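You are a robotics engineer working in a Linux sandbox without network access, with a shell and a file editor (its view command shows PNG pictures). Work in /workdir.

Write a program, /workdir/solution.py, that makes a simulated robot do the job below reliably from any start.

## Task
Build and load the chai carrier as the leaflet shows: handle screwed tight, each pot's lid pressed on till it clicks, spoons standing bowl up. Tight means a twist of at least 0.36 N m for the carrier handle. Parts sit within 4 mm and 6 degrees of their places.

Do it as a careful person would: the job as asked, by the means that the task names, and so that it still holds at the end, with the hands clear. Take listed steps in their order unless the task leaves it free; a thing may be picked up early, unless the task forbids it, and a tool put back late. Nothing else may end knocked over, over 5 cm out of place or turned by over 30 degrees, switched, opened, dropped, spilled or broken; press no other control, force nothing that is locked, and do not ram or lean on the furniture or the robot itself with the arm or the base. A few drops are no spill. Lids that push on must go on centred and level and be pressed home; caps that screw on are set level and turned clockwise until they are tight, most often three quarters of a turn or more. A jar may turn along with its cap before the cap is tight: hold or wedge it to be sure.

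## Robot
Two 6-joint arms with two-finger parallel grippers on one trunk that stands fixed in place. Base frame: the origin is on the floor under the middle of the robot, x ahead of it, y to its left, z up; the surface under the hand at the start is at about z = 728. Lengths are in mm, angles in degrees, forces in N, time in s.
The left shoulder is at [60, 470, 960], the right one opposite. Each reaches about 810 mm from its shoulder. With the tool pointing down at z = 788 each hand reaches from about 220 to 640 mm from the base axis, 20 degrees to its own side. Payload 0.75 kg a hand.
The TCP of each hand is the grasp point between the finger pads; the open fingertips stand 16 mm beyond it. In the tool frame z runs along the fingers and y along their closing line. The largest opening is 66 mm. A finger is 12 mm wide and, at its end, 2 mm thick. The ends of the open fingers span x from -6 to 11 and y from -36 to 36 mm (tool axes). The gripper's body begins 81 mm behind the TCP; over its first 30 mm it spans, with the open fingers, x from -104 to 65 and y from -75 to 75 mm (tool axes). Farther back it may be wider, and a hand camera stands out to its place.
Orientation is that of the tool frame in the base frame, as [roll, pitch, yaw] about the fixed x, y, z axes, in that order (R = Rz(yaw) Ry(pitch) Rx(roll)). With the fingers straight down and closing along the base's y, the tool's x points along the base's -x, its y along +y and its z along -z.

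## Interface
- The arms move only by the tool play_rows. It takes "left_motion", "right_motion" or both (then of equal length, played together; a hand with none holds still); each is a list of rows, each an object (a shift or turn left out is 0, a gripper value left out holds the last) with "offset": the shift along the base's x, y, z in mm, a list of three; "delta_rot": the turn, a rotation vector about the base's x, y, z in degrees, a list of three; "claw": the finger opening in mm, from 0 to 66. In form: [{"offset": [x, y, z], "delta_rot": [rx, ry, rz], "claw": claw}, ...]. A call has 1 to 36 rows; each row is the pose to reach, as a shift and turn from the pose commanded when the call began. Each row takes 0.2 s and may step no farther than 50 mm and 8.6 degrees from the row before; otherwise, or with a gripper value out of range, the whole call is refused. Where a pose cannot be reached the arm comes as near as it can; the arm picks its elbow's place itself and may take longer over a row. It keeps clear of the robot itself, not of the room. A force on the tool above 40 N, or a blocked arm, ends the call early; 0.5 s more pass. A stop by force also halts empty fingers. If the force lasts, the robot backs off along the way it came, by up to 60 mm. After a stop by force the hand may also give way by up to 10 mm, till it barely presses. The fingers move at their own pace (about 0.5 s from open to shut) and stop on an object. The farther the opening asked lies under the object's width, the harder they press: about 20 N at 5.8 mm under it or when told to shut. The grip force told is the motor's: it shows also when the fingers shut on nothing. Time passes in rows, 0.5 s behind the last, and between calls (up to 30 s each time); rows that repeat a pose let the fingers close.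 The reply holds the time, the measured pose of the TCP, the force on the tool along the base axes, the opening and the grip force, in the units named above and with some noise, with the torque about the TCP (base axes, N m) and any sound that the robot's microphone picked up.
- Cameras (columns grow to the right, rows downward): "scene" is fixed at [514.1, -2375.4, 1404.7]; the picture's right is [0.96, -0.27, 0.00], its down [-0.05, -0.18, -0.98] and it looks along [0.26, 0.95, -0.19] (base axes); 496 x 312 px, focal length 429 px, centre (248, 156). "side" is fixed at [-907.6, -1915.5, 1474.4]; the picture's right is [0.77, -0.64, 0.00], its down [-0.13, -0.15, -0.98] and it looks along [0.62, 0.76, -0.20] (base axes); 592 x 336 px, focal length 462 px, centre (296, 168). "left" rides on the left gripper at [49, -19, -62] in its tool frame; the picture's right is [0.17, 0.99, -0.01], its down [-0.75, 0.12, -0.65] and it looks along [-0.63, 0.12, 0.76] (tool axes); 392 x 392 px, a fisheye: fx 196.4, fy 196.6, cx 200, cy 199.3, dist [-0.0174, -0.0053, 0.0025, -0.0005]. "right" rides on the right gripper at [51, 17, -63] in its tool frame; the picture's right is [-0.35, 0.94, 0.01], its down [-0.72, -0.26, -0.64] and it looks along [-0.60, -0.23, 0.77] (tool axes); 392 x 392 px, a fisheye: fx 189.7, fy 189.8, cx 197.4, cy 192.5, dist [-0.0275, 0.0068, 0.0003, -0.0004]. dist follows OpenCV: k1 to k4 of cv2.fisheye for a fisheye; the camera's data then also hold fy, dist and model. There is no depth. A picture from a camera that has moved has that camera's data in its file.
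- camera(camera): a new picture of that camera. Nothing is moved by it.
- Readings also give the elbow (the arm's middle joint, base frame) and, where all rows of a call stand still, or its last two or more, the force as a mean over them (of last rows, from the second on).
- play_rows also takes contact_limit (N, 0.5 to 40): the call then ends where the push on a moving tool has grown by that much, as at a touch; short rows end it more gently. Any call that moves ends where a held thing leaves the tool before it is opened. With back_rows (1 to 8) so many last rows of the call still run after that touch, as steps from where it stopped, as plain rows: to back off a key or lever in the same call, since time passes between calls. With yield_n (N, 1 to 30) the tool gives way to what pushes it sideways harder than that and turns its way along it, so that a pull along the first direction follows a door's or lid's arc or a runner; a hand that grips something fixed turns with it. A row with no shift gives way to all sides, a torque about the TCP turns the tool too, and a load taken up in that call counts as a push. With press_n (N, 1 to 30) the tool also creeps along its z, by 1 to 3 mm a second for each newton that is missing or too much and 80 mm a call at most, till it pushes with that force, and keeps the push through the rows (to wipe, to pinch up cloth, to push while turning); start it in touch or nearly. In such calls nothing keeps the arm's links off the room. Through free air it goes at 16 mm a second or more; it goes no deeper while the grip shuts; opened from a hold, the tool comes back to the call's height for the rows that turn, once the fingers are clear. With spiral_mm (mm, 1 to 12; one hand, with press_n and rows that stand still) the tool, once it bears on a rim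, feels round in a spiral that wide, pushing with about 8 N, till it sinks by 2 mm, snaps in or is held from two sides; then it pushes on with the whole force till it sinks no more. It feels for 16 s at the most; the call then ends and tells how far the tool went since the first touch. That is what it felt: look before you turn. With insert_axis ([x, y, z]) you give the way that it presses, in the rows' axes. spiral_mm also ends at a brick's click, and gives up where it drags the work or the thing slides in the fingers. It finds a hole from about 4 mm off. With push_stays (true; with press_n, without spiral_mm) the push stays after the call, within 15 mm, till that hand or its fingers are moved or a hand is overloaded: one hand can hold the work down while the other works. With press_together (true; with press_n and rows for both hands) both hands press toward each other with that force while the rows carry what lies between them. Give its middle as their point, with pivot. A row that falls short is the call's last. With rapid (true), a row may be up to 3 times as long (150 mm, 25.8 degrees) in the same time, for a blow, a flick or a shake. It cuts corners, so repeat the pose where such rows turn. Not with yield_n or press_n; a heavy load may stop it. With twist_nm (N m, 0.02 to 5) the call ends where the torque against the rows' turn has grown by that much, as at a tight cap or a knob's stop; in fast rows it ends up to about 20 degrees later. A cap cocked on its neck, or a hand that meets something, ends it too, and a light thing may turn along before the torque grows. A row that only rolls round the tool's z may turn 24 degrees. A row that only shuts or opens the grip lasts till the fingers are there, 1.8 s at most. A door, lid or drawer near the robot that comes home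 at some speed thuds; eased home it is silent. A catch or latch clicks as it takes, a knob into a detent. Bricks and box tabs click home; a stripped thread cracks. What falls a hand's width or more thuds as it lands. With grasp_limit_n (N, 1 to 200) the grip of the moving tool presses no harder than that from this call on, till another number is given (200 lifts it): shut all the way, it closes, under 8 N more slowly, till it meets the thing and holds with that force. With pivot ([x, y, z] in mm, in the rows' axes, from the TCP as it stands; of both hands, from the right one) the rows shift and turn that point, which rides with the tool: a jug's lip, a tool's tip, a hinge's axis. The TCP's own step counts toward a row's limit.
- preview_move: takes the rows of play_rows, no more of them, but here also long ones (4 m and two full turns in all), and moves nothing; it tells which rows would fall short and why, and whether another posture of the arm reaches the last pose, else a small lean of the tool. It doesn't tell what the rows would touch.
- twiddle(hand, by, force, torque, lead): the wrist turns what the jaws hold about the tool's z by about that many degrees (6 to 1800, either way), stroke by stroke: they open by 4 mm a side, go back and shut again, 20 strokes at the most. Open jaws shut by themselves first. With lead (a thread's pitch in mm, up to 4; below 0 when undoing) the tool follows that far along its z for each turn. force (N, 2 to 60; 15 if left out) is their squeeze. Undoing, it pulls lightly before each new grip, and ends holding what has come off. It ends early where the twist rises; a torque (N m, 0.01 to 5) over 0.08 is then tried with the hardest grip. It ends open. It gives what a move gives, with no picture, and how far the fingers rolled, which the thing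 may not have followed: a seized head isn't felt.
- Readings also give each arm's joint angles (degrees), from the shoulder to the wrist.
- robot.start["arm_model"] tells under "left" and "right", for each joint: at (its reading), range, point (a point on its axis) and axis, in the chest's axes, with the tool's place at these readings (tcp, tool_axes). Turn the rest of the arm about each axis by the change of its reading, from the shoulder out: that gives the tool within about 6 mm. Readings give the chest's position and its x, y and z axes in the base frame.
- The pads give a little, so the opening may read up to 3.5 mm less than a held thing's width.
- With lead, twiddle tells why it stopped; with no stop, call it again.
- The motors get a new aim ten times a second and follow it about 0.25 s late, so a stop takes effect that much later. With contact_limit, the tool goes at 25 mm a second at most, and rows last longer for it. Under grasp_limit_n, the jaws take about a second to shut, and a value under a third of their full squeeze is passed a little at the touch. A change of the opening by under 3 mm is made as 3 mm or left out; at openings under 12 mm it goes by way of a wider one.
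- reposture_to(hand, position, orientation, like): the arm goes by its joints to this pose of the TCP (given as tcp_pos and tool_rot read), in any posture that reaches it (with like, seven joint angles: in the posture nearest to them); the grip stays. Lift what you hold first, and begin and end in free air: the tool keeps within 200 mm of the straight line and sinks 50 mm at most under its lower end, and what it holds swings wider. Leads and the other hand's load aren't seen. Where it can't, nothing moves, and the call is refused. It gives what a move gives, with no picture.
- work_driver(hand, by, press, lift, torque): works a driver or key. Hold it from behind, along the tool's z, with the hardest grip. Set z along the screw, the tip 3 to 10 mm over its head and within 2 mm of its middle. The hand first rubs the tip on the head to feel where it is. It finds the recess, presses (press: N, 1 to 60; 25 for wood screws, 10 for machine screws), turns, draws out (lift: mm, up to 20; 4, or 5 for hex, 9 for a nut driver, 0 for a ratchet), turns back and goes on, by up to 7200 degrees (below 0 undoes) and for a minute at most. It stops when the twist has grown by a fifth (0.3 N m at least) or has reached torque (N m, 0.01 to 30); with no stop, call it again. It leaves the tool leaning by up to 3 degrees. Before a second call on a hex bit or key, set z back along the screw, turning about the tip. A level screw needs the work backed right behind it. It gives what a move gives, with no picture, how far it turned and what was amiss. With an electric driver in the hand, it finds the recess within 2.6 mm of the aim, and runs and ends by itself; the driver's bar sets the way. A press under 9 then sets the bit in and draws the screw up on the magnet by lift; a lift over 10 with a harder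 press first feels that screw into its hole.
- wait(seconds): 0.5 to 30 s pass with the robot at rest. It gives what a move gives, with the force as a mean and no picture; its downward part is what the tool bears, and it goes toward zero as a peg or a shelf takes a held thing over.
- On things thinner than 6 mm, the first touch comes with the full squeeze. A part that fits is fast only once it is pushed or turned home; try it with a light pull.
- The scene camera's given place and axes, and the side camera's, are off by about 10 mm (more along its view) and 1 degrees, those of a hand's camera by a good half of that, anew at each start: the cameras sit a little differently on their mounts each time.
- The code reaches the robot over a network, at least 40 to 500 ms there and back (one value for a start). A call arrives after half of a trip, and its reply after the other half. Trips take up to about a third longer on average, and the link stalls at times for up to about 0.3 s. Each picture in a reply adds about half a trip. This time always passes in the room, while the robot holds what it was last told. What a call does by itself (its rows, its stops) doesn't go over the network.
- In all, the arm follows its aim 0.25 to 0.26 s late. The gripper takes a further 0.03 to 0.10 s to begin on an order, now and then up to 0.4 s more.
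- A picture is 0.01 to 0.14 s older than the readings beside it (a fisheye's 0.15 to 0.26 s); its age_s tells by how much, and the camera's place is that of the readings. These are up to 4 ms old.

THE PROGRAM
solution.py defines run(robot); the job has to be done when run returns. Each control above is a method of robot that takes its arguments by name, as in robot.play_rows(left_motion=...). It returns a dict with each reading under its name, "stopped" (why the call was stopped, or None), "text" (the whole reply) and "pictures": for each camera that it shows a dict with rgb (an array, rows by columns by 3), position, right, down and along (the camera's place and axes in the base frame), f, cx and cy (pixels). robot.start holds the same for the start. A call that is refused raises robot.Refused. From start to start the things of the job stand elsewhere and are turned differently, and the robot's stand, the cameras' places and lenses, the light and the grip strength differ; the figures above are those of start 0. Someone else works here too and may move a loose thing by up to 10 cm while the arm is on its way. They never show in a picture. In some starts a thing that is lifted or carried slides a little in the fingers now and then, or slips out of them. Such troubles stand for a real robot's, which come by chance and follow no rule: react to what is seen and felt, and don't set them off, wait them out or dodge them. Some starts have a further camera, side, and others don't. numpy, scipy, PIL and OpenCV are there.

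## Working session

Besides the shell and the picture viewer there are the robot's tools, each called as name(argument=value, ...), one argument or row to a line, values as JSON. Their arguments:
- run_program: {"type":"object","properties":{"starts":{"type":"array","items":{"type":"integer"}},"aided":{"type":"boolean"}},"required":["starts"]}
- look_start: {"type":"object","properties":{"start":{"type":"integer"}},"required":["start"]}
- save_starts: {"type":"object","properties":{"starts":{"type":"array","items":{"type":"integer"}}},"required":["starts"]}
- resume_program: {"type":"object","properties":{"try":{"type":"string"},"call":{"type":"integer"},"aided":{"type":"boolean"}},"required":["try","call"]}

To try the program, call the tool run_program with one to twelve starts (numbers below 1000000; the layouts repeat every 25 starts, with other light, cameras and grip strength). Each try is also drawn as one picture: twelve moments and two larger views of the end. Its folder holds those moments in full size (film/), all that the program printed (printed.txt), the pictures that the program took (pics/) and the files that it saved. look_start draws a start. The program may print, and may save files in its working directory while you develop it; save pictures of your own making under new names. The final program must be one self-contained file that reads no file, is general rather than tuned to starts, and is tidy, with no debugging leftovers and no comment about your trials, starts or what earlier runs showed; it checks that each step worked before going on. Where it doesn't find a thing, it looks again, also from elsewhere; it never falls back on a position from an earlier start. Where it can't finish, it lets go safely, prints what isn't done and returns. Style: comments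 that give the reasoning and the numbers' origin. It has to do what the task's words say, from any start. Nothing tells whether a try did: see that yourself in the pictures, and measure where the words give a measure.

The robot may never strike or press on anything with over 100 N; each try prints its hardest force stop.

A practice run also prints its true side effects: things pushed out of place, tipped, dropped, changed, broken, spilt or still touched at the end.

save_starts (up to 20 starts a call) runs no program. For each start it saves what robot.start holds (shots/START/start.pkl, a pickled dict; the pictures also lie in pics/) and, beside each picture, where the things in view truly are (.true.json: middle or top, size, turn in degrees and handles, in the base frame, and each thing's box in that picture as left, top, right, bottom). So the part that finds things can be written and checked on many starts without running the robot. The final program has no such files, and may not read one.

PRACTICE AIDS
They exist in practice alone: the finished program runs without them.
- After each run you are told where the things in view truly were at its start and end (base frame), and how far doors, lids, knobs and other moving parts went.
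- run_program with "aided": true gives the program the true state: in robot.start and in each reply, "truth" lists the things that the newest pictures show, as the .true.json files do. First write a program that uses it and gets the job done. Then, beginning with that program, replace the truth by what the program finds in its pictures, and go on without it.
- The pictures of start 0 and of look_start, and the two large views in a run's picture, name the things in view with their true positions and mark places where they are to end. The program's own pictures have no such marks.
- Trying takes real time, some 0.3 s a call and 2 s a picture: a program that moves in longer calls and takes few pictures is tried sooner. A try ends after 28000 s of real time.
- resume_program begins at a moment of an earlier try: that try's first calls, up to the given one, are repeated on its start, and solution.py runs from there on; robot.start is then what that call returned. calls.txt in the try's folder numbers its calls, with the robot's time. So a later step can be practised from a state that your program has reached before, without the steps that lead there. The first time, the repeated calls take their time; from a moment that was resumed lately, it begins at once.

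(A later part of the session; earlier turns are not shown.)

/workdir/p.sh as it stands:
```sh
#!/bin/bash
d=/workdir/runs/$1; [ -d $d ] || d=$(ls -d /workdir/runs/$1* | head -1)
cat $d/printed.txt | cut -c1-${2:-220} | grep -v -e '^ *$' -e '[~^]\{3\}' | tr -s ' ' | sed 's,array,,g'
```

```bash
cd /workdir && ./p.sh 048_start166 260 | awk '/CHECKPOINT 1 /,0' | grep -v -e twist -e stroke -e ' at \[' -e ' width ' -e ' over ' -e ' enter ' -e 'carrier 0.[6-9]' -e 'hold glass' -e 'down True' -e 'INSPECT glass' | uniq | cut -c1-200 | head -90
```

```text
[129/46] CHECKPOINT 1 clock 252.3
[146/49] correction True [ 2.2 -1. 2.4 0. 0. -0.4]
[146/49] PLAN plate left True 2.59 24.0 24.0 [ 0. 44.3 2.1] [550.6 136.5 759. ]
[150/50] seen plate 1.89 [ 0.6 -0.3 0.2 0.1 0. -0.1]
[155/51] hold plate 0.97 257 [ 0.1 -0.3 -0.2 -0.1 -0.7 -0.1] 47.2
[157/52] hold plate 0.89 274 [ 1.7 -0.1 -1.1 -0.2 -12. -0. ] 47.5
[159/53] hold plate 0.87 285 [ 1.1 0.1 -1. -0. -8.2 0. ] 47.5
[161/54] hold plate 0.84 285 [-0. -0. 0. 0. 0.2 0. ] 47.5
[164/54] robot says {'right hand out of reach, approached as far as the arm can': 'row 19 (row 19: the arm would meet the other arm; short by 4.0 mm and 0.0 degrees)'}
Trouble with the ring plate on the base: the right arm was stopped on its way: row 19 (row 19: the arm would meet the other arm; short by 4.0 mm and 0.0 degrees).
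[164/54] TROUBLE at fit_plate>find_carrier>look_round>look_at>travel
While clearing the left hand: the plate cannot be placed as it is held.
While clearing the left hand: the left arm cannot reach [382. 102. 748.].
While clearing the left hand: the left arm cannot reach [382. 103. 748.].
[172/54] tight route 0.6
[172/54] looked again [('green lid', ([ 683. , -213.6, 730.2]), 10)]
[174/54] !!MOVED ring plate [330.0, 98.0, 763.0] [330.0, 98.0, 735.0] 0 hands [53, 581]
[179/55] carrier 0.58 332 [-2.4 2.5 -2.8 -0.4 0. -0.1]
[182/55] tight route 0.2
[188/57] correction True [ 2.7 -2.6 2.8 0. 0. 0.1]
[188/57] PLAN plate left True 3.02 8.12 8.0 [ 0. 43.2 3.1] [550.5 136.4 758.5]
[189/57] tight route 0.6
Trouble with the ring plate on the base: no free way for the left arm.
[189/57] TROUBLE at fit_plate>lift_plate>grasp>travel
While clearing the left hand: the plate cannot be placed as it is held.
[190/57] tight route 0.2
While clearing the left hand: the left arm cannot reach [381. 100. 753.].
While clearing the left hand: the left arm cannot reach [382. 101. 749.].
[195/57] tight route 0.6
[214/66] tight route 0.6
[214/66] looked again [('glass', ([672. , 250. , 741.6]), 160), ('glass', ([706. , 32.3, 738.1]), 180), ('white pot', ([642.9, 6.5, 747.9]), 361)]
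Trouble with the ring plate on the base: the plate has slipped out of the fingers.
[215/66] TROUBLE at fit_plate><genexpr>>strength>grip>play
[264/88] looked again [('glass', ([681.9, 237.7, 737.5]), 175), ('white pot', ([646.3, 15.8, 744.9]), 354)]
[279/91] correction True [ 2. -1.2 0.9 0. 0. -0.3]
[279/91] PLAN plate left True 4.79 12.09 12.0 [53.5 -0. 2.9] [551.4 136. 756.5]
[284/92] seen plate 1.97 [ 0.6 -0.7 0.4 -0. -0. -0.1]
[289/93] hold plate 0.99 154 [-0.1 -0.3 -0.2 -0.3 -0.1 -0.3] 27.0
[291/94] hold plate 0.97 172 [ 1.4 0.1 -0.8 0.5 -9.8 0.2] 27.3
[293/95] hold plate 0.96 173 [-0.2 0. -0.7 -0.4 -4. -0.2] 27.3
[295/96] hold plate 0.93 205 [ 0.8 -0. -0.7 -0.2 -6.3 -0.1] 27.3
[297/97] hold plate 0.95 242 [ 1.2 0. -0.8 -0.1 -7.3 -0. ] 27.3
[299/98] hold plate 0.93 259 [ 0.8 -0. -0.8 0. -5.5 0. ] 27.3
[301/99] hold plate 0.96 259 [-0. 0. -0. -0. -0. -0.] 27.3
[303/99] watched [ 2. -1.2 0.9 0. 0. -0.3] [([544.0, 133.0, 746.0], -86.0, 0)]
[307/100] hold plate 0.91 262 [-0.2 -0. 0.2 -0.1 -0. -0. ] 27.3
[309/101] hold plate 0.96 259 [-0. -0. -0.2 0. -0. -0. ] 27.3
[316/102] hold plate 0.96 262 [ 0.1 -0. 0.1 -0. -0. 0. ] 27.3
[316/102] SINK 18.0 [ 9.4 -5.5 34.7] [-6.2 -8.1 35.7 -3.5 0.3 -0.7] [(([8.5, 6.4]), 67.0, 4)]
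[319/103] hold plate 0.95 260 [-0. 0. -0. 0. 0. 0.] 27.3
[319/103] SINK 18.0 [11.5 -2.2 34.4] [ -3.1 -11.2 35.5 -3.4 0.2 -0.1] [(([5.7, 9.6]), 67.0, 4)]
[322/104] hold plate 0.96 260 [ 0. 0. -0. 0. -0. 0.] 27.3
[322/104] SINK 18.0 [10.5 -1.1 32. ] [-2.1 -9. 32.5 -3.8 -0.3 -1.1] [(([4.5, 7.7]), 64.0, 4)]
[323/104] !!MOVED white sugar pot [511.0, 340.0, 758.0] [492.0, 347.0, 757.0] 52 hands [168, 815]
[325/105] hold plate 0.98 250 [-0.3 0. 0.2 -0. 2.3 -0.2] 27.3
[325/105] SINK 18.0 [-1.7 1.1 8.9] [ 1.2 1.5 10.6 0.7 1.4 0.3] [(([ 0.9, -1.1]), 44.0, 2)]
[327/106] hold plate 0.96 253 [ 0. 0. -0.1 0. -0.5 -0.1] 27.3
[327/106] SINK 10.0 [-0.7 0.4 2.8] [0.7 0.3 4.5 0.5 1.3 0.3] [(([ 1. , -0.1]), 38.0, 1)]
[330/106] !!MOVED white sugar pot [492.0, 347.0, 755.0] [491.0, 363.0, 757.0] 52 hands [156, 830]
[331/107] INSPECT plate 1.89 [ 1.6 0.9 1.3 0.2 -0.1 0.6] [(([-1. , 0.1]), 39.0, 0)]
[331/107] CHECKPOINT 2 clock 656.7
[332/107] !!MOVED white sugar pot [491.0, 363.0, 757.0] [514.0, 361.0, 743.0] 90 hands [347, 836]
[337/109] tow gap -13.31
[337/109] PLAN rest left True 0.91 3.97 4.0 [-89. -20.9 18.8] [550.1 227.7 717.4]
[342/110] seen rest 1.87 [ 0.4 1. 0.2 -0. -0. 0.4]
[348/111] hold rest 0.84 94 [-1.1 -0.2 1.8 -0. -3.3 0.4] 11.1
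[350/111] PLAN plate right True 2.83 28.0 28.0 [-128.6 70. 5. ] [358.9 123.9 758.4]
[354/112] seen plate 1.69 [-0.1 2. -0. 0. 0. -0.1]
[361/112] towed [ 0.3 -0.8 -0.2 0.4 -0.2 -0.1] [([369.0, 115.0, 746.0], -97.0, 0)] [([386.0, -283.0, 730.0], -67.0, 91)]
[369/114] hold rest 0.85 84 [-0.6 -0. 3.7 1.7 -7.7 1.8] 10.8
[371/114] put [ 1.6 0.3 -0.1]
[374/115] seen rest 1.98 [ 3.6 1.2 0.2 -0. -0. 0.8]
[374/115] CHECKPOINT 3 clock 752.4
[374/115] PLAN handle right True 8.08 14.52 77.0 [ 0. 9.2 90.7] [372.7 116.8 764.1]
[379/116] seen handle 1.57 [-0.9 0.5 1. 0.1 -0.1 -0.4]
[386/117] hold handle 0.84 93 [ 0.7 -0.4 -1.2 -0.1 0.1 0.5] 8.9
[390/118] hold handle 0.91 93 [ 0.1 0.1 -0.7 0.1 -0.3 -0.1] 8.9
[390/118] carrier 1.0 110 [-0.8 1.6 1.5 -0.1 0.1 -0.1]
[399/120] INSPECT handle 1.9 1.91 0.77 [0.7 0.3 0.7] 1.54 [(([-0., 0.]), 47.0, 0)]
[399/120] PLAN plate right True 1.33 14.0 14.0 [-131.9 -0. 3.7] [374.6 117. 759.5]
[403/121] seen plate 1.91 [-1.1 -0.8 -0.4 0. 0. -0.1]
[410/122] bar 1.81 [-0.1 -5.9 43.4] 102.37 [([369.0, 115.0, 835.0], 103.0, 0)]
[579/122] CHECKPOINT 4 clock 1048.2
[579/122] PLAN glass right True 0.99 28.02 28.0 [-1.7 1.4 70.8] [407.8 61.7 722.1]
[584/123] seen glass 2.45 [-0.1 -0.2 0.1 -0. 0. -0. ]
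[603/126] CHECKPOINT 5 clock 1097.2
[603/126] PLAN glass right True 1.0 28.01 28.0 [ 1.9 1.1 73.2] [327.5 74. 721.9]
[607/127] seen glass 2.14 [ 0.4 0.6 0.1 -0. -0. -0. ]
[631/130] CHECKPOINT 6 clock 1143.3
[631/130] PLAN glass left True 0.59 13.99 14.0 [ 2.1 -1.2 71.4] [420.1 163.2 722.1]
```

View /workdir/runs/048_start166/film.png

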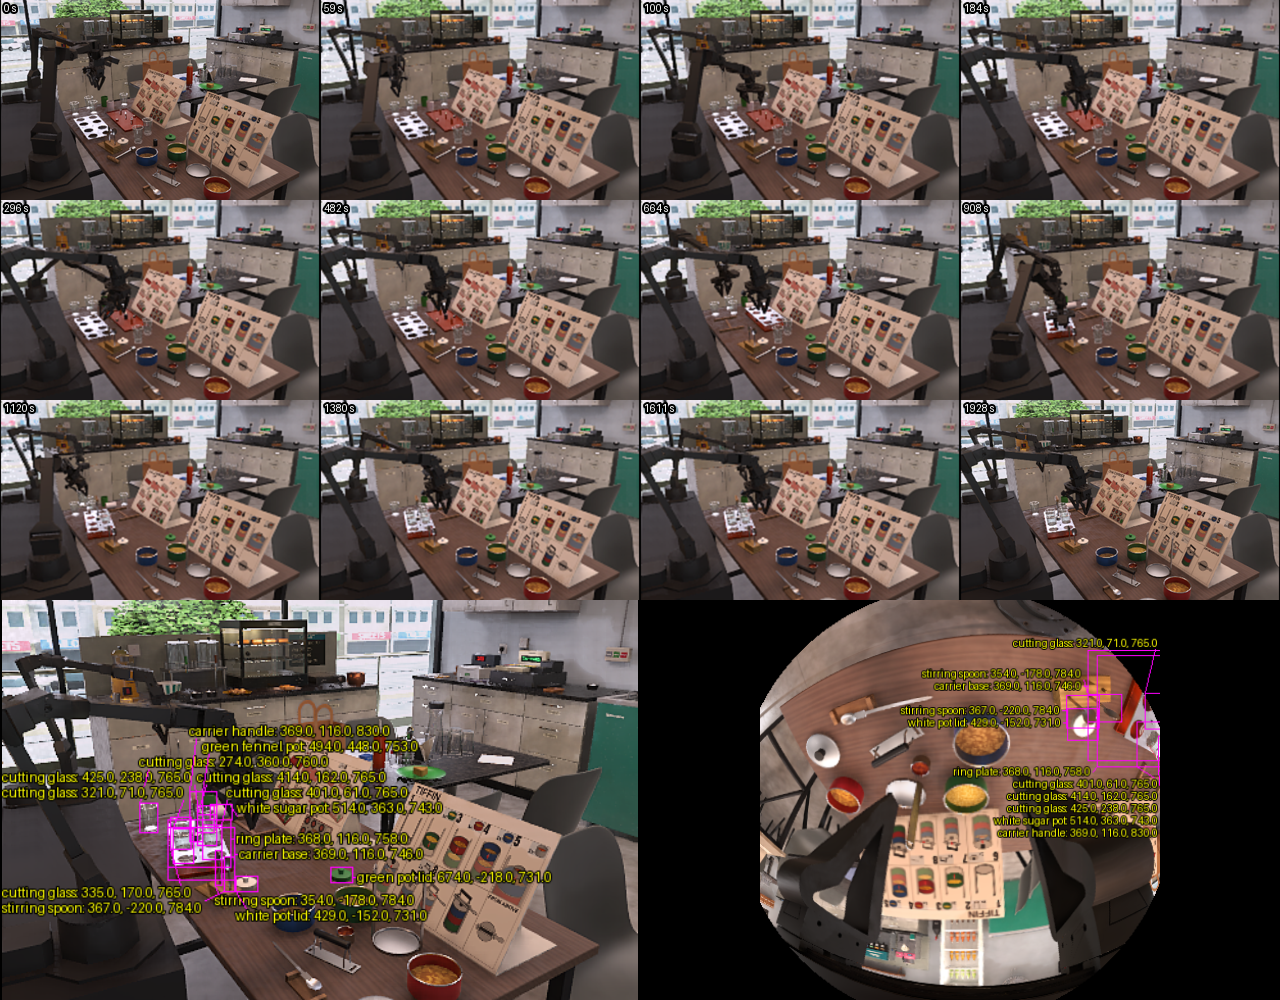

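```bash
cd /workdir && ./p.sh 048_start167 260 | awk '/CHECKPOINT 15 /,0' | grep -v -e ' over ' -e 'carrier 0.[6-9]' | uniq | cut -c1-170 | head -75;  ./p.sh 048_start164 260 | grep -B3 -A6 "Trouble with" | cut -c1-150
```

```text
[714/128] CHECKPOINT 15 clock 1210.4
[714/128] PLAN spoon right True 3.34 40.59 42.0 [-8.5 -0. 82.8] [433.9 20.5 740.9]
[718/129] seen spoon 1.54 [ 0.6 0.4 -0. -0.5 0.9 2.2]
[721/129] at [-0.7 0.1 0.1 -0.3 -0.5 -0.3]
[722/129] width 4.5 [-1.1 0. 1.2 -0.3 -0.3 -0.2]
[724/130] hold spoon 0.28 13 [-3.1 -0.1 1.2 -0.2 18.1 1.4] 4.5
[727/131] hold spoon 0.53 27 [ 1.7 -0.1 -0.2 -0. -9.1 0.1] 4.5
[729/132] hold spoon 0.65 23 [ 0. 0.2 0. -0. -0. -2.4] 4.5
[734/132] enter None [ 0.5 0.5 -1.3] [-9.3 -7.8 8. ]
[734/132] down False [ 0.5 0.5 25.7] [(([-4., 57.]), 40.0, 9)]
[737/133] hold spoon 0.44 31 [ 3.4 0. -0.3 -0. -19.5 -0. ] 4.9
Trouble with the far spoon in its hole: the spoon cannot be placed as it is held.
[737/133] TROUBLE at insert>hover>best_place
While clearing the right hand: the spoon cannot be placed as it is held.
[742/133] !!MOVED stirring spoon [432.0, 24.0, 830.0] [547.0, 47.0, 731.0] 89 hands [496, 167]
[753/137] looked again []
[753/137] PLAN spoon right True 4.09 42.41 42.0 [ 8.5 -0. 82.8] [433.2 21.2 741.1]
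[758/138] seen spoon 1.03 [ 0.7 -1.3 -0.1 1.7 0.7 3.1]
[762/138] at [-0.8 0.1 -0.4 0. -0.4 0.2]
[763/138] width 4.5 [-0.8 -0.1 -0.2 0.2 -0.3 0.5]
[765/139] hold spoon 0.54 31 [-2.6 -1. 1.2 -0.5 16.5 4.5] 4.5
Trouble with the far spoon in its hole: the spoon cannot be placed as it is held.
[765/139] TROUBLE at insert>hover>best_place
[767/140] hold spoon 0.49 19 [ 0.4 -0. -0. 0. -1.5 0. ] 4.5
[769/140] enter None [-0.7 0.7 -2.9] [ 4. 1.6 13.7]
[769/140] put [-0.7 0.7 27.1]
[772/141] hold spoon 0.28 18 [ 0. -0. 0. -0. -0. -0.2] 4.5
[778/141] enter None [-1.2 0.3 -3.5] [ 4.6 3.8 13. ]
[778/141] put [-1.2 0.3 26.5]
[781/142] hold spoon 0.73 24 [ 3.2 0.7 -0. -0.2 -16.3 -1.2] 4.5
[787/142] enter None [ 0.7 -0.6 -0.6] [ 0.2 0.1 13.3]
[787/142] put [ 0.7 -0.6 29.4]
[790/143] hold spoon 0.63 19 [ 0.8 -0.1 -0.1 0. -3.2 1.4] 4.5
[794/143] enter None [ 1. 0.6 -0.6] [-3.4 -3.2 12.2]
[794/143] put [ 1. 0.6 29.4]
[797/144] hold spoon 0.82 22 [ 0.2 0.8 0.1 -0.1 -1.1 -1.5] 4.5
[799/144] enter None [ 2.3 0.8 -1.2] [-11.4 -7.3 11.6]
[799/144] put [ 2.3 0.8 28.8]
[802/145] hold spoon 0.59 22 [-0.7 0.3 -0.1 0. 0.6 0.6] 4.5
[806/145] enter None [-0.5 -0.3 -1.5] [-5.9 -4.8 11.2]
[806/145] put [-0.5 -0.3 28.5]
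[809/146] hold spoon 0.65 20 [-0.4 0.3 -0. 0. 0.4 -0.7] 4.5
[815/146] enter None [-0.2 0.5 -1.6] [10.3 5.1 13.8]
[815/146] put [-0.2 0.5 28.4]
[818/147] hold spoon 0.5 14 [-3.2 0.3 1.4 0.6 19.5 -3.4] 4.5
[823/147] enter None [ 0.1 -0.4 -3.3] [-2.7 -1.2 9.6]
[823/147] put [ 0.1 -0.4 26.7]
While clearing the right hand: something is in the way of the spoon.
[826/148] hold spoon 0.28 13 [ 0. 0. 0. -0. -0. 0.] 4.5
[828/148] enter None [ 0.5 0.3 -3.3] [ 5.8 2.3 10.8]
[828/148] put [ 0.5 0.3 26.7]
[831/149] hold spoon 0.34 13 [ 0. 0. -0. -0. -0. 0.2] 4.5
[836/149] enter None [ 0.2 -0. -3.4] [3.7 0.6 9.7]
[836/149] put [ 0.2 -0. 26.6]
[839/150] hold spoon 0.34 13 [ 0.2 0. 0.1 -0. -0.2 0.2] 4.5
[841/150] enter None [ 0.9 -0.7 -3.4] [-0.5 -1.2 9.1]
[841/150] put [ 0.9 -0.7 26.6]
[844/151] hold spoon 0.33 13 [ 0.2 0. 0.1 -0. -0.2 0.1] 4.5
[847/151] enter None [-0.5 0.1 -3.6] [-1. -0.4 7.3]
[847/151] put [-0.5 0.1 26.4]
[850/152] hold spoon 0.31 13 [ 0. 0. -0. -0. -0. -0.2] 4.5
[856/152] enter None [ 0.6 0.8 -3.6] [ 4.6 1.1 10.2]
[856/152] put [ 0.6 0.8 26.4]
[859/153] hold spoon 0.39 13 [ 0.1 0. 0. -0. -0.1 -0.2] 4.5
[862/153] enter None [ 0.1 0.3 -3.5] [1.7 1. 8.9]
[862/153] put [ 0.1 0.3 26.5]
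[865/154] hold spoon 0.37 13 [ 0.1 0. -0. 0. -0. -0.4] 4.5
[868/154] enter None [ 0.9 0.3 -3.6] [3. 2.8 8.4]
[868/154] put [ 0.9 0.3 26.4]
[871/155] hold spoon 0.37 13 [-0. 0. -0. -0. 0. -0.1] 4.5
[874/155] enter None [ 0.4 0.4 -3.7] [-0.5 -0.1 6.9]
[874/155] put [ 0.4 0.4 26.3]
While clearing the right hand: something is in the way of the spoon.
[879/155] !!MOVED stirring spoon [368.0, -251.0, 822.0] [297.0, -267.0, 731.0] 89 hands [734, 139]
[890/159] spoon [-22. 0. 6.] 0.44 0.22
[634/104] seen white pot 2.47 [-0.2 -1.6 0.5 -0. 0. -0. ]
[634/104] PLAN white pot right True 1.64 27.98 28.0 [ 0.2 1.2 62.9] [ 454.9 -153.5 725.3]
[639/105] seen white pot 0 [-0.2 -0.8 0.1 0. 0. -0. ]
Trouble with the white pot in its hole: the white pot is not where it should be.
[639/105] TROUBLE at insert>fetch>pick>grasp>look_closely
[645/106] carrier 0.89 336 [ 0.6 -0.6 0.7 -0. -0. 0.1]
[652/109] looked again []
[652/109] PLAN white pot right True 2.06 28.0 28.0 [ 0.2 1.2 62.9] [ 454.7 -154.2 724.9]
[658/110] seen white pot 2.29 [-0.3 -0.5 0. 0. 0. -0. ]
[662/110] at [ 2. -0.8 0.7 0.1 0.2 0. ]
```

```bash
cd /workdir && wc -l src/* && cat src/90_run.py && cat build.sh
```

```text
   136 src/10_geometry.py
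   219 src/20_arm.py
   229 src/30_view.py
   178 src/35_shapes.py
   140 src/40_calib.py
   187 src/45_find.py
   218 src/50_room.py
   157 src/55_survey.py
   165 src/60_plan.py
   361 src/70_skills.py
   384 src/80_job.py
    74 src/90_run.py
    87 src/dev.py
  2535 total
# --------------------------------------------------------------------------------------
# Running the steps, and recovering from trouble.
# --------------------------------------------------------------------------------------
def set_aside(room, arm):
    """Put what is held back where it came from, or else on any free spot."""
    thing = arm.held
    turns = ANY_TURN if thing.kind in ROUND else HALF_TURN
    spots = arm.taken_from[None]
    if thing.kind not in ("plate", "spoon"):  # these two go nowhere but on their rest or block
        spots = spots[clearance(spots, thing.shape.pieces, room.obstacles()) > 0]
        spots = np.vstack([spots, free_spots(room, thing, room.obstacles())])
    put_down(room, arm, best_place(room, arm, (spots[:, None] @ turns).reshape(-1, 4, 4)))


def set_down_anyhow(room, arm):
    """The last resort: go over the spot that the thing came from, if there is a way, and lower
    it till it rests on whatever is below."""
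    arm.guess_command()
    arm.fix_command()
    q, ok = arm.solve(shift(np.outer((30, 70, 120, 200), Z)) @ arm.taken_from @ inv(arm.in_hand))
    for goal in [goal for goal in q[ok] if room.route(arm, goal) is not None][:1]:
        room.travel(arm, goal)
    lowest = apply(arm.pose @ arm.in_hand, arm.held.shape.corners)[:, 2].min()
    lower(arm, shift((room.table - lowest) * Z) @ arm.pose)
    release(arm)


def clear_hands(room):
    """Let go of everything without dropping it, and take the hands away."""
    for arm in sorted(room.arms, key=lambda arm: bool(arm.held and arm.held.seat is None)):
        for unload in (set_aside, set_aside, set_down_anyhow, set_down_anyhow):
            try:
                if arm.held and arm.held.seat is None:
                    unload(room, arm)
                elif not room.is_parked(arm):
                    release(arm)
                room.park(arm)
                break
            except (Trouble, arm.robot.Refused) as trouble:
                print(f"While clearing the {arm.side} hand: {trouble}.")
                room.failed.append(arm.pose)


TRIES = 5


def attempt(robot, room, what, step, *args):
    """Do a step; after trouble, let go, see how things stand now, and try again."""
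    for tries in range(TRIES):
        try:
            if tries and room.ground is not None:
                look_again(room, everywhere=tries > 1)
            step(room, *args)
            checkpoint(room)  #DEV
            room.failed, room.reserve = [], RESERVE
            return True
        except (Trouble, robot.Refused) as trouble:
            print(f"Trouble with {what}: {trouble}.")
            note('TROUBLE at', '>'.join(f.name for f in traceback.extract_tb(trouble.__traceback__)[1:]))  #DEV
            room.failed += [arm.pose for arm in room.arms if not room.is_parked(arm)]
            clear_hands(room)
    return False


def run(robot):
    room = Room(robot)
    steps = [("the parts found", prepare)] + STEPS
    room, steps = resume(robot, room, steps)  #DEV
    while steps and (attempt(robot, room, *steps[0]) or steps[0][1] is clear_way):  # that one can wait
        steps.pop(0)
    if len(steps) > 1 and room.homes and attempt(robot, room, *steps[-1]):  # tidy up all the same
        steps.pop()
    clear_hands(room)
    print("Not done: " + "; ".join(step[0] for step in steps) + "." if steps else "The carrier is built and loaded.")
#!/bin/bash
# build.sh exp/file.py -> dev build ; build.sh -> final build
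cd /workdir
if [ -n "$1" ]; then cat src/[0-9]*.py src/dev.py "$@" > solution.py; else cat src/[0-9]*.py | grep -v '#DEV' > solution.py; fi
python3 -c "exec(open('solution.py').read())"
```

```bash
cd /workdir && cat src/70_skills.py
```

```text
# --------------------------------------------------------------------------------------
# Taking and placing.
# --------------------------------------------------------------------------------------
# Between flat pads a thing can slide down, or swing about the closing line. A swing that is
# tried may be off by half the step to the next; a spoon's thin tip needs the finest steps.
SLIPS = np.c_[tuple(combos((0, 6, 13), (0, 7, -7, 15, -15, 24, -24)))]
SPOON_SLIPS = np.c_[tuple(combos([0], np.arange(-21, 22, 1.5)))]


def pose_in_fingers(view, thing, guess):
    """The best Fit of a held thing. One view tells a lean poorly, and things seldom slip; so
    a slip counts only if clearly more of the outline fits with it, and less of it misses."""
    pads = view.tool @ shift([2.5, 0, 10 * (thing.kind not in ROUND)])
    slips, toll, slack, reaches = SLIPS, 4, (4, 0.8, 4, 1.5, 5, 1.5), (6, 4, 3, 2, 2)
    if thing.kind == "spoon":
        slips, toll, slack, reaches = SPOON_SLIPS, 10, (0.7, 0.7, 0.7, 0.7, 1, 10), (3, 2, 2)

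    def fitted(slide, swing, slack, toll):
        start = shift(-slide * Z) @ pads @ turn(1, swing) @ inv(pads) @ guess
        fit = Fit(thing.shape.outline, start, [view], slack, reaches, about=pads)
        score = (fit.share - 0.55) * fit.count  # a right pose has a share of 0.8, a wrong one 0.3
        if thing.kind == "spoon":  # its stem has to show up to the tip, and not beyond
            clearly = stands_out(view, apply(fit.pose, np.outer([3, 6, 9, 12, -7, -10, -13], Z)))[0]
            score += 30 * (clearly[:4].mean() - clearly[4:].min())
        return score - toll, fit

    fits = [fitted(0, 0, (2, 0.8, 2, 0.1, 0.1, 0.1) if thing.kind in ROUND else slack, 0)]
    fits += [fitted(slide, swing, slack, toll + 0.15 * (slide + abs(swing))) for slide, swing in slips]
    return max(fits, key=lambda pair: pair[0])[1]


def check_hold(room, arm):
    """Look how the thing sits in the fingers, and give the picture."""
    view, thing = arm.look(), arm.held
    record('prior', view.index, thing.name, view.tool @ arm.in_hand)  #DEV
    masked = copy.copy(view)
    if thing.kind == "spoon":  # a hole behind it looks like its tip
        for hole in [*apply(room.one("block").pose, BLOCK_HOLES + 30 * Z), *apply(room.one("plate").pose, SPOON_HOLES)]:
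            masked.clear = masked.clear & 1 - view.cover(ring(hole, 4.5, 8)[:, :3], 1)
    fit = pose_in_fingers(masked, thing, view.tool @ arm.in_hand)
    note('hold', thing.name, fit.share, fit.count, untwist(inv(view.tool) @ fit.pose @ inv(arm.in_hand)), arm.width)  #DEV
    if fit.share > 0.4 and thing.kind != "rest":  # that one may sag: the table will right it
        arm.in_hand = inv(view.tool) @ fit.pose
    thing.pose = view.tool @ arm.in_hand
    record('hold', view.index, thing.name, thing.pose)  #DEV
    return view


def look_closely(room, arm, thing):
    """Make sure that a thing is where it is thought to be, and measure it anew."""
    views, slack, about = [arm.look()], None, None
    if thing.stands_in_hole:  # the block shows its place better than the thin spoon does
        block = room.one("block")
        found = refit(block, views, room.resting())
        if found.merit > 1:
            for standing in [spoon for spoon in room.loose("spoon") if spoon.stands_in_hole] + [block]:
                standing.pose = found.pose @ inv(block.pose) @ standing.pose
        slack, about = (0.3, 0.3, 0.3, 1.2, 1.2, 8), apply(thing.pose, 20 * Z)
    found = refit(thing, views, room.resting(), slack, about)
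    if found.merit < 1.4 and not thing.stands_in_hole:
        found = refit_widely(thing, views, room.resting())
    note('seen', thing.name, found.merit, untwist(shift(-thing.middle) @ found.pose @ inv(thing.pose) @ shift(thing.middle)))  #DEV
    record('seen', views[0].index, thing.name, found.pose)  #DEV
    if found.merit < 1:
        raise Trouble(f"the {thing.name} is not where it should be")
    thing.pose = found.pose


def get_ready(room, plan):
    room.in_work = plan.thing
    if plan.cost == np.inf:
        room.reserve = max(room.reserve - 1.75, -1)  # next time, less room will do
        raise Trouble(f"no hand can get at the {plan.thing.name}")
    if not plan.arm.partner.held:
        room.park(plan.arm.partner)
    plan.arm.grip(plan.opening)


def grasp(room, plan):
    """Go to a thing, look once more, and close the fingers on it."""
    thing, arm, grip = plan.thing, plan.arm, plan.grip
    note('PLAN', thing.name, arm.side, plan.final, plan.cost, 180 - lean(thing.pose @ grip), 180 - lean(plan.target @ grip), origin(grip), origin(plan.target))  #DEV
    get_ready(room, plan)
    room.travel(arm, arm.solve(thing.pose @ grip @ shift(-BACK * Z))[0])
    look_closely(room, arm, thing)
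    goal = thing.pose @ grip
    arm.settle(goal @ shift(-36 * Z), within=1.5)
    arm.move(goal, step=8)
    arm.settle(goal, within=1.2, tries=2)
    note('at', untwist(inv(goal) @ arm.pose))  #DEV
    if norm(origin(arm.pose) - origin(goal)) > 7:
        raise Trouble(f"the fingers met something on their way to the {thing.name}")
    width = arm.grip(0)
    note('width', width, untwist(inv(goal) @ arm.pose))  #DEV
    if not max(plan.width - 5, 1.5) < width < plan.width + 4:
        raise Trouble(f"the fingers closed to {width} mm on the {thing.name}")
    arm.held, arm.held_width, arm.in_hand, arm.taken_from = thing, width, inv(arm.pose) @ thing.pose, thing.pose
    arm.in_hand[1, 3] = inv(plan.grip)[1, 3]  # the fingers have centred it


def pushing(arm, force):
    """The change of the motors' aims that makes the hand push with a force."""
    slope = slopes_of(lambda q: origin(arm.true_pose(q)), arm.q)[1]
    return np.degrees(np.degrees(force @ slope) / 1000 / JOINT_STIFFNESS)


def enter(arm, rim):
    """Lower what is held through the pose at which it meets the rim of its seat. Where it
    lands on the rim, feel round in widening circles with a light push till it sinks. Not so
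    with a spoon: its tip would stick, and it would only swing in the fingers."""
    radii = {"spoon": (), "lid": (1.2, 2.2, 3.2)}.get(arm.held.kind, (1.0, 1.8, 2.6, 3.5, 4.5))
    arm.settle(shift(3.5 * Z) @ rim, within=0.6)
    note('over', origin(arm.pose) - origin(rim))  #DEV
    arm.move(shift(-6.5 * Z) @ rim, step=2.5)
    for radius in (*radii, None):
        off = origin(arm.pose) - origin(rim)
        note('enter', radius, off, *feel(arm)[:1])  #DEV
        if off[2] < -3.8 or radius is None:
            break
        spots = np.vstack([radius * heading(np.arange(0, 361, 40) + 100 * radius), 0 * Z])
        arm.follow(arm.solve(shift(spots + off[2] * Z) @ rim)[0], effort=pushing(arm, -4 * Z))
    if off[2] > 0:  # it met the rim early, so it hangs that much lower than was thought
        arm.in_hand = inv(arm.pose) @ shift(-(off[2] + 1) * Z) @ arm.pose @ arm.in_hand
    return off[2] < -3.8


def lower(arm, goal, beyond=3.0):
    """Go down till what is held rests, a little at a time so that nothing is forced. Gives
    how far above the goal the hand has stopped."""
    height = (origin(arm.pose) - origin(goal))[2]
    for aim in np.linspace(height, -beyond, int(abs(height) / 15) + 2)[1:]:
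        arm.move(shift(aim * Z) @ goal, step=5)
        height = (origin(arm.pose) - origin(goal))[2]
        if height > aim + 6:
            break
    return height


def centre(arm, goal):
    """A glass or pot has up to 3 mm of play in its hole. Where the hand has strayed in setting
    it down, ease it up and set it down again, aiming off by as much."""
    aim = 0 * Z
    for _ in range(4):
        off = origin(arm.pose) - origin(goal)
        if norm(off[:2]) < 1:
            break
        aim = aim - 0.7 * off * [1, 1, 0]
        arm.move(shift(aim + (off[2] + 4) * Z) @ goal)
        arm.move(shift(aim + min(off[2] - 1.5, -1) * Z) @ goal, step=3)


# A spoon is let go once its tip is 5 mm into the socket, since the hand has no room lower down.
SPOON_SEAT, SPOON_SLIDE = 6.0, 8.0
THREAD_START = PLATE_SEAT + 5  # the handle drops this far onto the stud before it has to be turned
# How far above its seat a part meets the rim of the hole, the stud, or the pot.
ENTRY = {"glass": PLATE_SEAT - TRAY_FLOOR, "pot": PLATE_SEAT - TRAY_FLOOR, "spoon": PLATE_SEAT - SPOON_SEAT - SPOON_SLIDE,
         "sleeve": STUD_TOP - TRAY_FLOOR, "handle": STUD_TOP - THREAD_START, "lid": 8}


def best_place(room, arm, targets, obstacles=None):
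    """Which of the targets suits the way that the thing is held."""
    hold = copy.copy(GRIPS[arm.held.kind])
    hold.poses, hold.widths = inv(arm.in_hand)[None], np.array([arm.width])
    hold.openings = np.minimum(hold.widths + 12, WIDE_OPEN)
    costs = rate(room, arm, arm.held, hold, targets, room.obstacles() if obstacles is None else obstacles)[:, 0]
    if costs.min(initial=np.inf) == np.inf:
        raise Trouble(f"the {arm.held.name} cannot be placed as it is held")
    return targets[costs.argmin()]


def hover(room, arm, seats):
    """Bring what is held over its seat, and look at both till nothing is left to correct.
    Gives the seat, turned as suits the hand."""
    base, kind, seen = room.one("base"), arm.held.kind, False
    above = (ENTRY[kind] + (30 if kind == "spoon" else 14)) * Z  # its tip has to show clear of the hole
    aside = 0 * Z
    for _ in range(5):
        seat = inv(base.pose) @ best_place(room, arm, base.pose @ seats)
        seats = seats[axis_of(seats, 0) @ axis_of(seat, 0) > 0.8]
        room.travel(arm, arm.solve(base.pose @ shift(aside + above) @ seat @ inv(arm.in_hand))[0])
        view = check_hold(room, arm)
        seen |= locate_carrier(room, [view], origin(seat) + ENTRY[kind] * Z)
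        record('carrier', view.index, room.top_of_carrier().name, room.top_of_carrier().pose)  #DEV
        left = untwist(inv(base.pose @ shift(above) @ seat) @ arm.held.pose)
        if seen and norm(left[:3]) < 8 and norm(left[3:]) < 5:
            return seat
        if aside.any() and not seen:
            raise Trouble("the carrier is not where it was")
        aside = 35 * Z * (not seen)  # from higher up it hides less of the carrier
    raise Trouble(f"the {arm.held.name} does not keep still in the fingers")


def release(arm, wider=12):
    """Open a little and draw the fingers back, as far as the arm can."""
    if arm.held:
        arm.let_go()
    arm.grip(arm.width + wider)
    for back in (BACK, BACK * 0.7, BACK * 0.4):
        path = arm.straight(arm.pose @ shift(-back * Z), step=10)
        if path:
            arm.follow(path)
            break


def pick(room, plan):
    grasp(room, plan)
    plan.arm.move(shift(STROKE[plan.thing.kind] * Z) @ plan.arm.pose, step=10)
    check_hold(room, plan.arm)


# Where the hand aims at each try at a hole: twice where it is seen, then round about that.
AIMS = [0 * Z, 0 * Z, *(2.0 * heading(np.array([0, 120, 240, 60, 180, 300])))]


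def put_down(room, arm, target):
    """Set what is held on the table, or a spoon back into its block."""
    thing = arm.held
    depth = 30 * (thing.kind == "spoon" and lean(target) < 20)
    for aim in AIMS if depth else AIMS[:1]:
        room.travel(arm, arm.solve(shift((depth + 20) * Z) @ target @ inv(arm.in_hand))[0])
        check_hold(room, arm)
        goal = shift(aim) @ target @ inv(arm.in_hand)
        down = (not depth or enter(arm, shift(depth * Z) @ goal)) and lower(arm, goal) < (12 if thing.kind == "rest" else 7)
        note('put', origin(arm.pose) - origin(goal))  #DEV
        if down:
            release(arm)
            thing.pose = target
            return look_closely(room, arm, thing)
        arm.move(shift(20 * Z) @ arm.pose, step=10)
    raise Trouble(f"something is in the way of the {thing.name}")


def make_room(room, thing, targets):
    """A plan that moves the loose part which keeps the hands from a thing, or None."""
    others = [other for other in room.things if other.kind in ROUND and other.seat is None and other is not thing]
    for other in sorted(others, key=lambda other: norm(other.middle - thing.middle))[:4]:
        room.things.remove(other)
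        freed = Plan(room, thing, targets, relay=True)
        # It goes neither into that hand's way again, nor into the way that the carrier will slide.
        taken = np.vstack([room.obstacles(), rod(thing.middle, apply(thing.pose @ freed.grip, -HAND * Z), 80, 20),
                           rod(room.centre, origin(room.one("base").pose), 180, 20)])
        room.things.append(other)
        spots = free_spots(room, other, taken) if freed.cost < np.inf else []
        if len(spots):
            plan = Plan(room, other, (spots[:, None] @ ANY_TURN[::2]).reshape(-1, 4, 4))
            if plan.cost < np.inf:
                plan.final = False
                return plan


def fetch(room, thing, seats):
    """Take a part in a grip that suits one of the seats; if need be, by way of other spots, or
    after moving another. Gives the arm that holds it."""
    for _ in range(5):
        targets = room.one("base").pose @ seats
        plan = Plan(room, thing, targets, relay=True)
        if plan.cost == np.inf:
            plan = make_room(room, thing, targets) or plan
        if plan.final:
            pick(room, plan)
            return plan.arm
        if plan.thing.stands_in_hole:
            spin = inv(thing.pose) @ plan.target
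            grasp(room, plan)
            plan.arm.move(thing.pose @ spin @ inv(plan.arm.in_hand))
            release(plan.arm)
        else:
            pick(room, plan)
            put_down(room, plan.arm, plan.target)
    raise Trouble(f"no grip on the {thing.name} leads to its place")


def choose(room, name, targets):
    """Of like parts that suit the targets about equally, one from the right: the glasses'
    holes that are left for later are hard to reach from there."""
    loose = room.loose(name)
    if not loose:
        raise Trouble(f"no loose {name} is to be seen")
    return loose[0] if len(loose) == 1 else min(
        loose, key=lambda thing: min(Plan(room, thing, targets).cost, 9) + thing.middle[1] / 200)


def insert(room, name, spot):
    """Fetch a part and lower it into its seat at a spot of the carrier."""
    if any(thing.seat is not None and norm(origin(thing.seat) - spot) < 10 for thing in room.all(name)):
        return
    slide = SPOON_SLIDE * Z * (name == "spoon")
    seats = shift(spot + slide) @ ANY_TURN
    thing = choose(room, name, room.one("base").pose @ seats)
    arm = fetch(room, thing, seats)
    for aim in AIMS:
        seat = hover(room, arm, seats)
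        goal = shift(aim) @ room.one("base").pose @ seat @ inv(arm.in_hand)
        rim = shift(ENTRY[thing.kind] * Z) @ goal
        arm.heard = ""
        home = enter(arm, rim)
        if home and thing.kind == "lid":
            press_on(arm)
        elif home:
            beyond = 0.5 if thing.kind == "spoon" else 3
            home = lower(arm, goal, beyond) < max(4, 0.2 * ENTRY[thing.kind])
        if home and thing.kind == "handle":  # beside the stud it sinks too, by tipping the plate
            home = locate_carrier(room, [arm.look()])
        if home and thing.kind in ("glass", "pot", "lid"):
            centre(arm, goal)
        note('down', home, origin(arm.pose) - origin(goal), rel(thing.kind, spot))  #DEV
        if home:
            thing.seat = shift(-slide) @ seat
            release(arm)
            return inspect(room, thing, [arm.look()])
        arm.move(shift(14 * Z) @ rim, step=8)
    raise Trouble(f"the {thing.name} does not go into its place")


def press_on(arm):
    """Press a lid ever harder till it snaps home, which takes 25 N at most."""
    def snapped():
        return "snap" in arm.heard or "click" in arm.heard

    start = arm.pose
    for force in range(6, 43, 4):  # the joints' friction takes up part of it
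        note('press', force, origin(arm.pose) - origin(start), *feel(arm)[:2])  #DEV
        if snapped() or arm.reply[arm.side + "_wrist_force"][2] > 33:  # the robot stops at 40
            break
        arm.follow([arm.q], effort=pushing(arm, -force * Z))
    arm.guess_command()  # ease off outright: a hard push may have reset the command unannounced
    arm.fix_command()
    note('eased', origin(arm.pose) - origin(start), *feel(arm)[:2])  #DEV
    if not snapped():
        arm.move(shift(25 * Z) @ start, step=8)
        raise Trouble(f"the {arm.held.name} does not click home")


def spoon_shows(room, spoon, views):
    """How clearly a spoon is seen to stand in its hole: about 1.2 if it does, 0.4 if not."""
    foot = origin(spoon.pose)
    others = [other for other in room.resting() if other is not spoon]
    return spoon_at(foot, views, others).merit * np.max(stems(views, patch(foot, 3), room.table))


def inspect(room, thing, views):
    """Make sure that a part which was felt to go home also sits in its seat, within the
    task's 4 mm and 6 degrees. One that is seen out of it, or is not seen from elsewhere
    either, counts as loose again."""
    locate_carrier(room, views, origin(thing.seat))
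    thing.pose = room.one("base").pose @ thing.seat
    seated = refit(thing, views, room.resting(), (0.5, 0.5, 0.5, 0.3, 0.3, 10), reaches=(3, 2))
    found = refit(thing, views, room.resting(), (5, 5, 5, 4, 4, 10))
    note('INSPECT', thing.name, seated.merit, found.merit, found.in_view, found.middle - thing.middle, lean(found.pose), rel(thing.kind, origin(thing.seat)))  #DEV
    record('seen', views[0].index, thing.name, found.pose)  #DEV
    astray = found.merit > max(1.4, 2 * seated.merit) and (norm(found.middle - thing.middle) > 4 or lean(found.pose) > 6)
    if thing.kind == "spoon":  # it topples unless it is in its hole, so it only has to show
        note('spoon shows', spoon_shows(room, thing, views))  #DEV
        astray = spoon_shows(room, thing, views) < 0.55 and spoon_shows(room, thing, look_round(room, thing.middle)) < 0.6
    elif thing.kind != "lid" and max(found.merit, seated.merit) < 1.1:  # a lid's click is proof enough
        astray = refit_widely(thing, look_round(room, thing.middle), room.resting()).merit < 1
    if astray:
        thing.pose, thing.seat = found.pose, None
        raise Trouble(f"the {thing.name} does not sit in its place")
```

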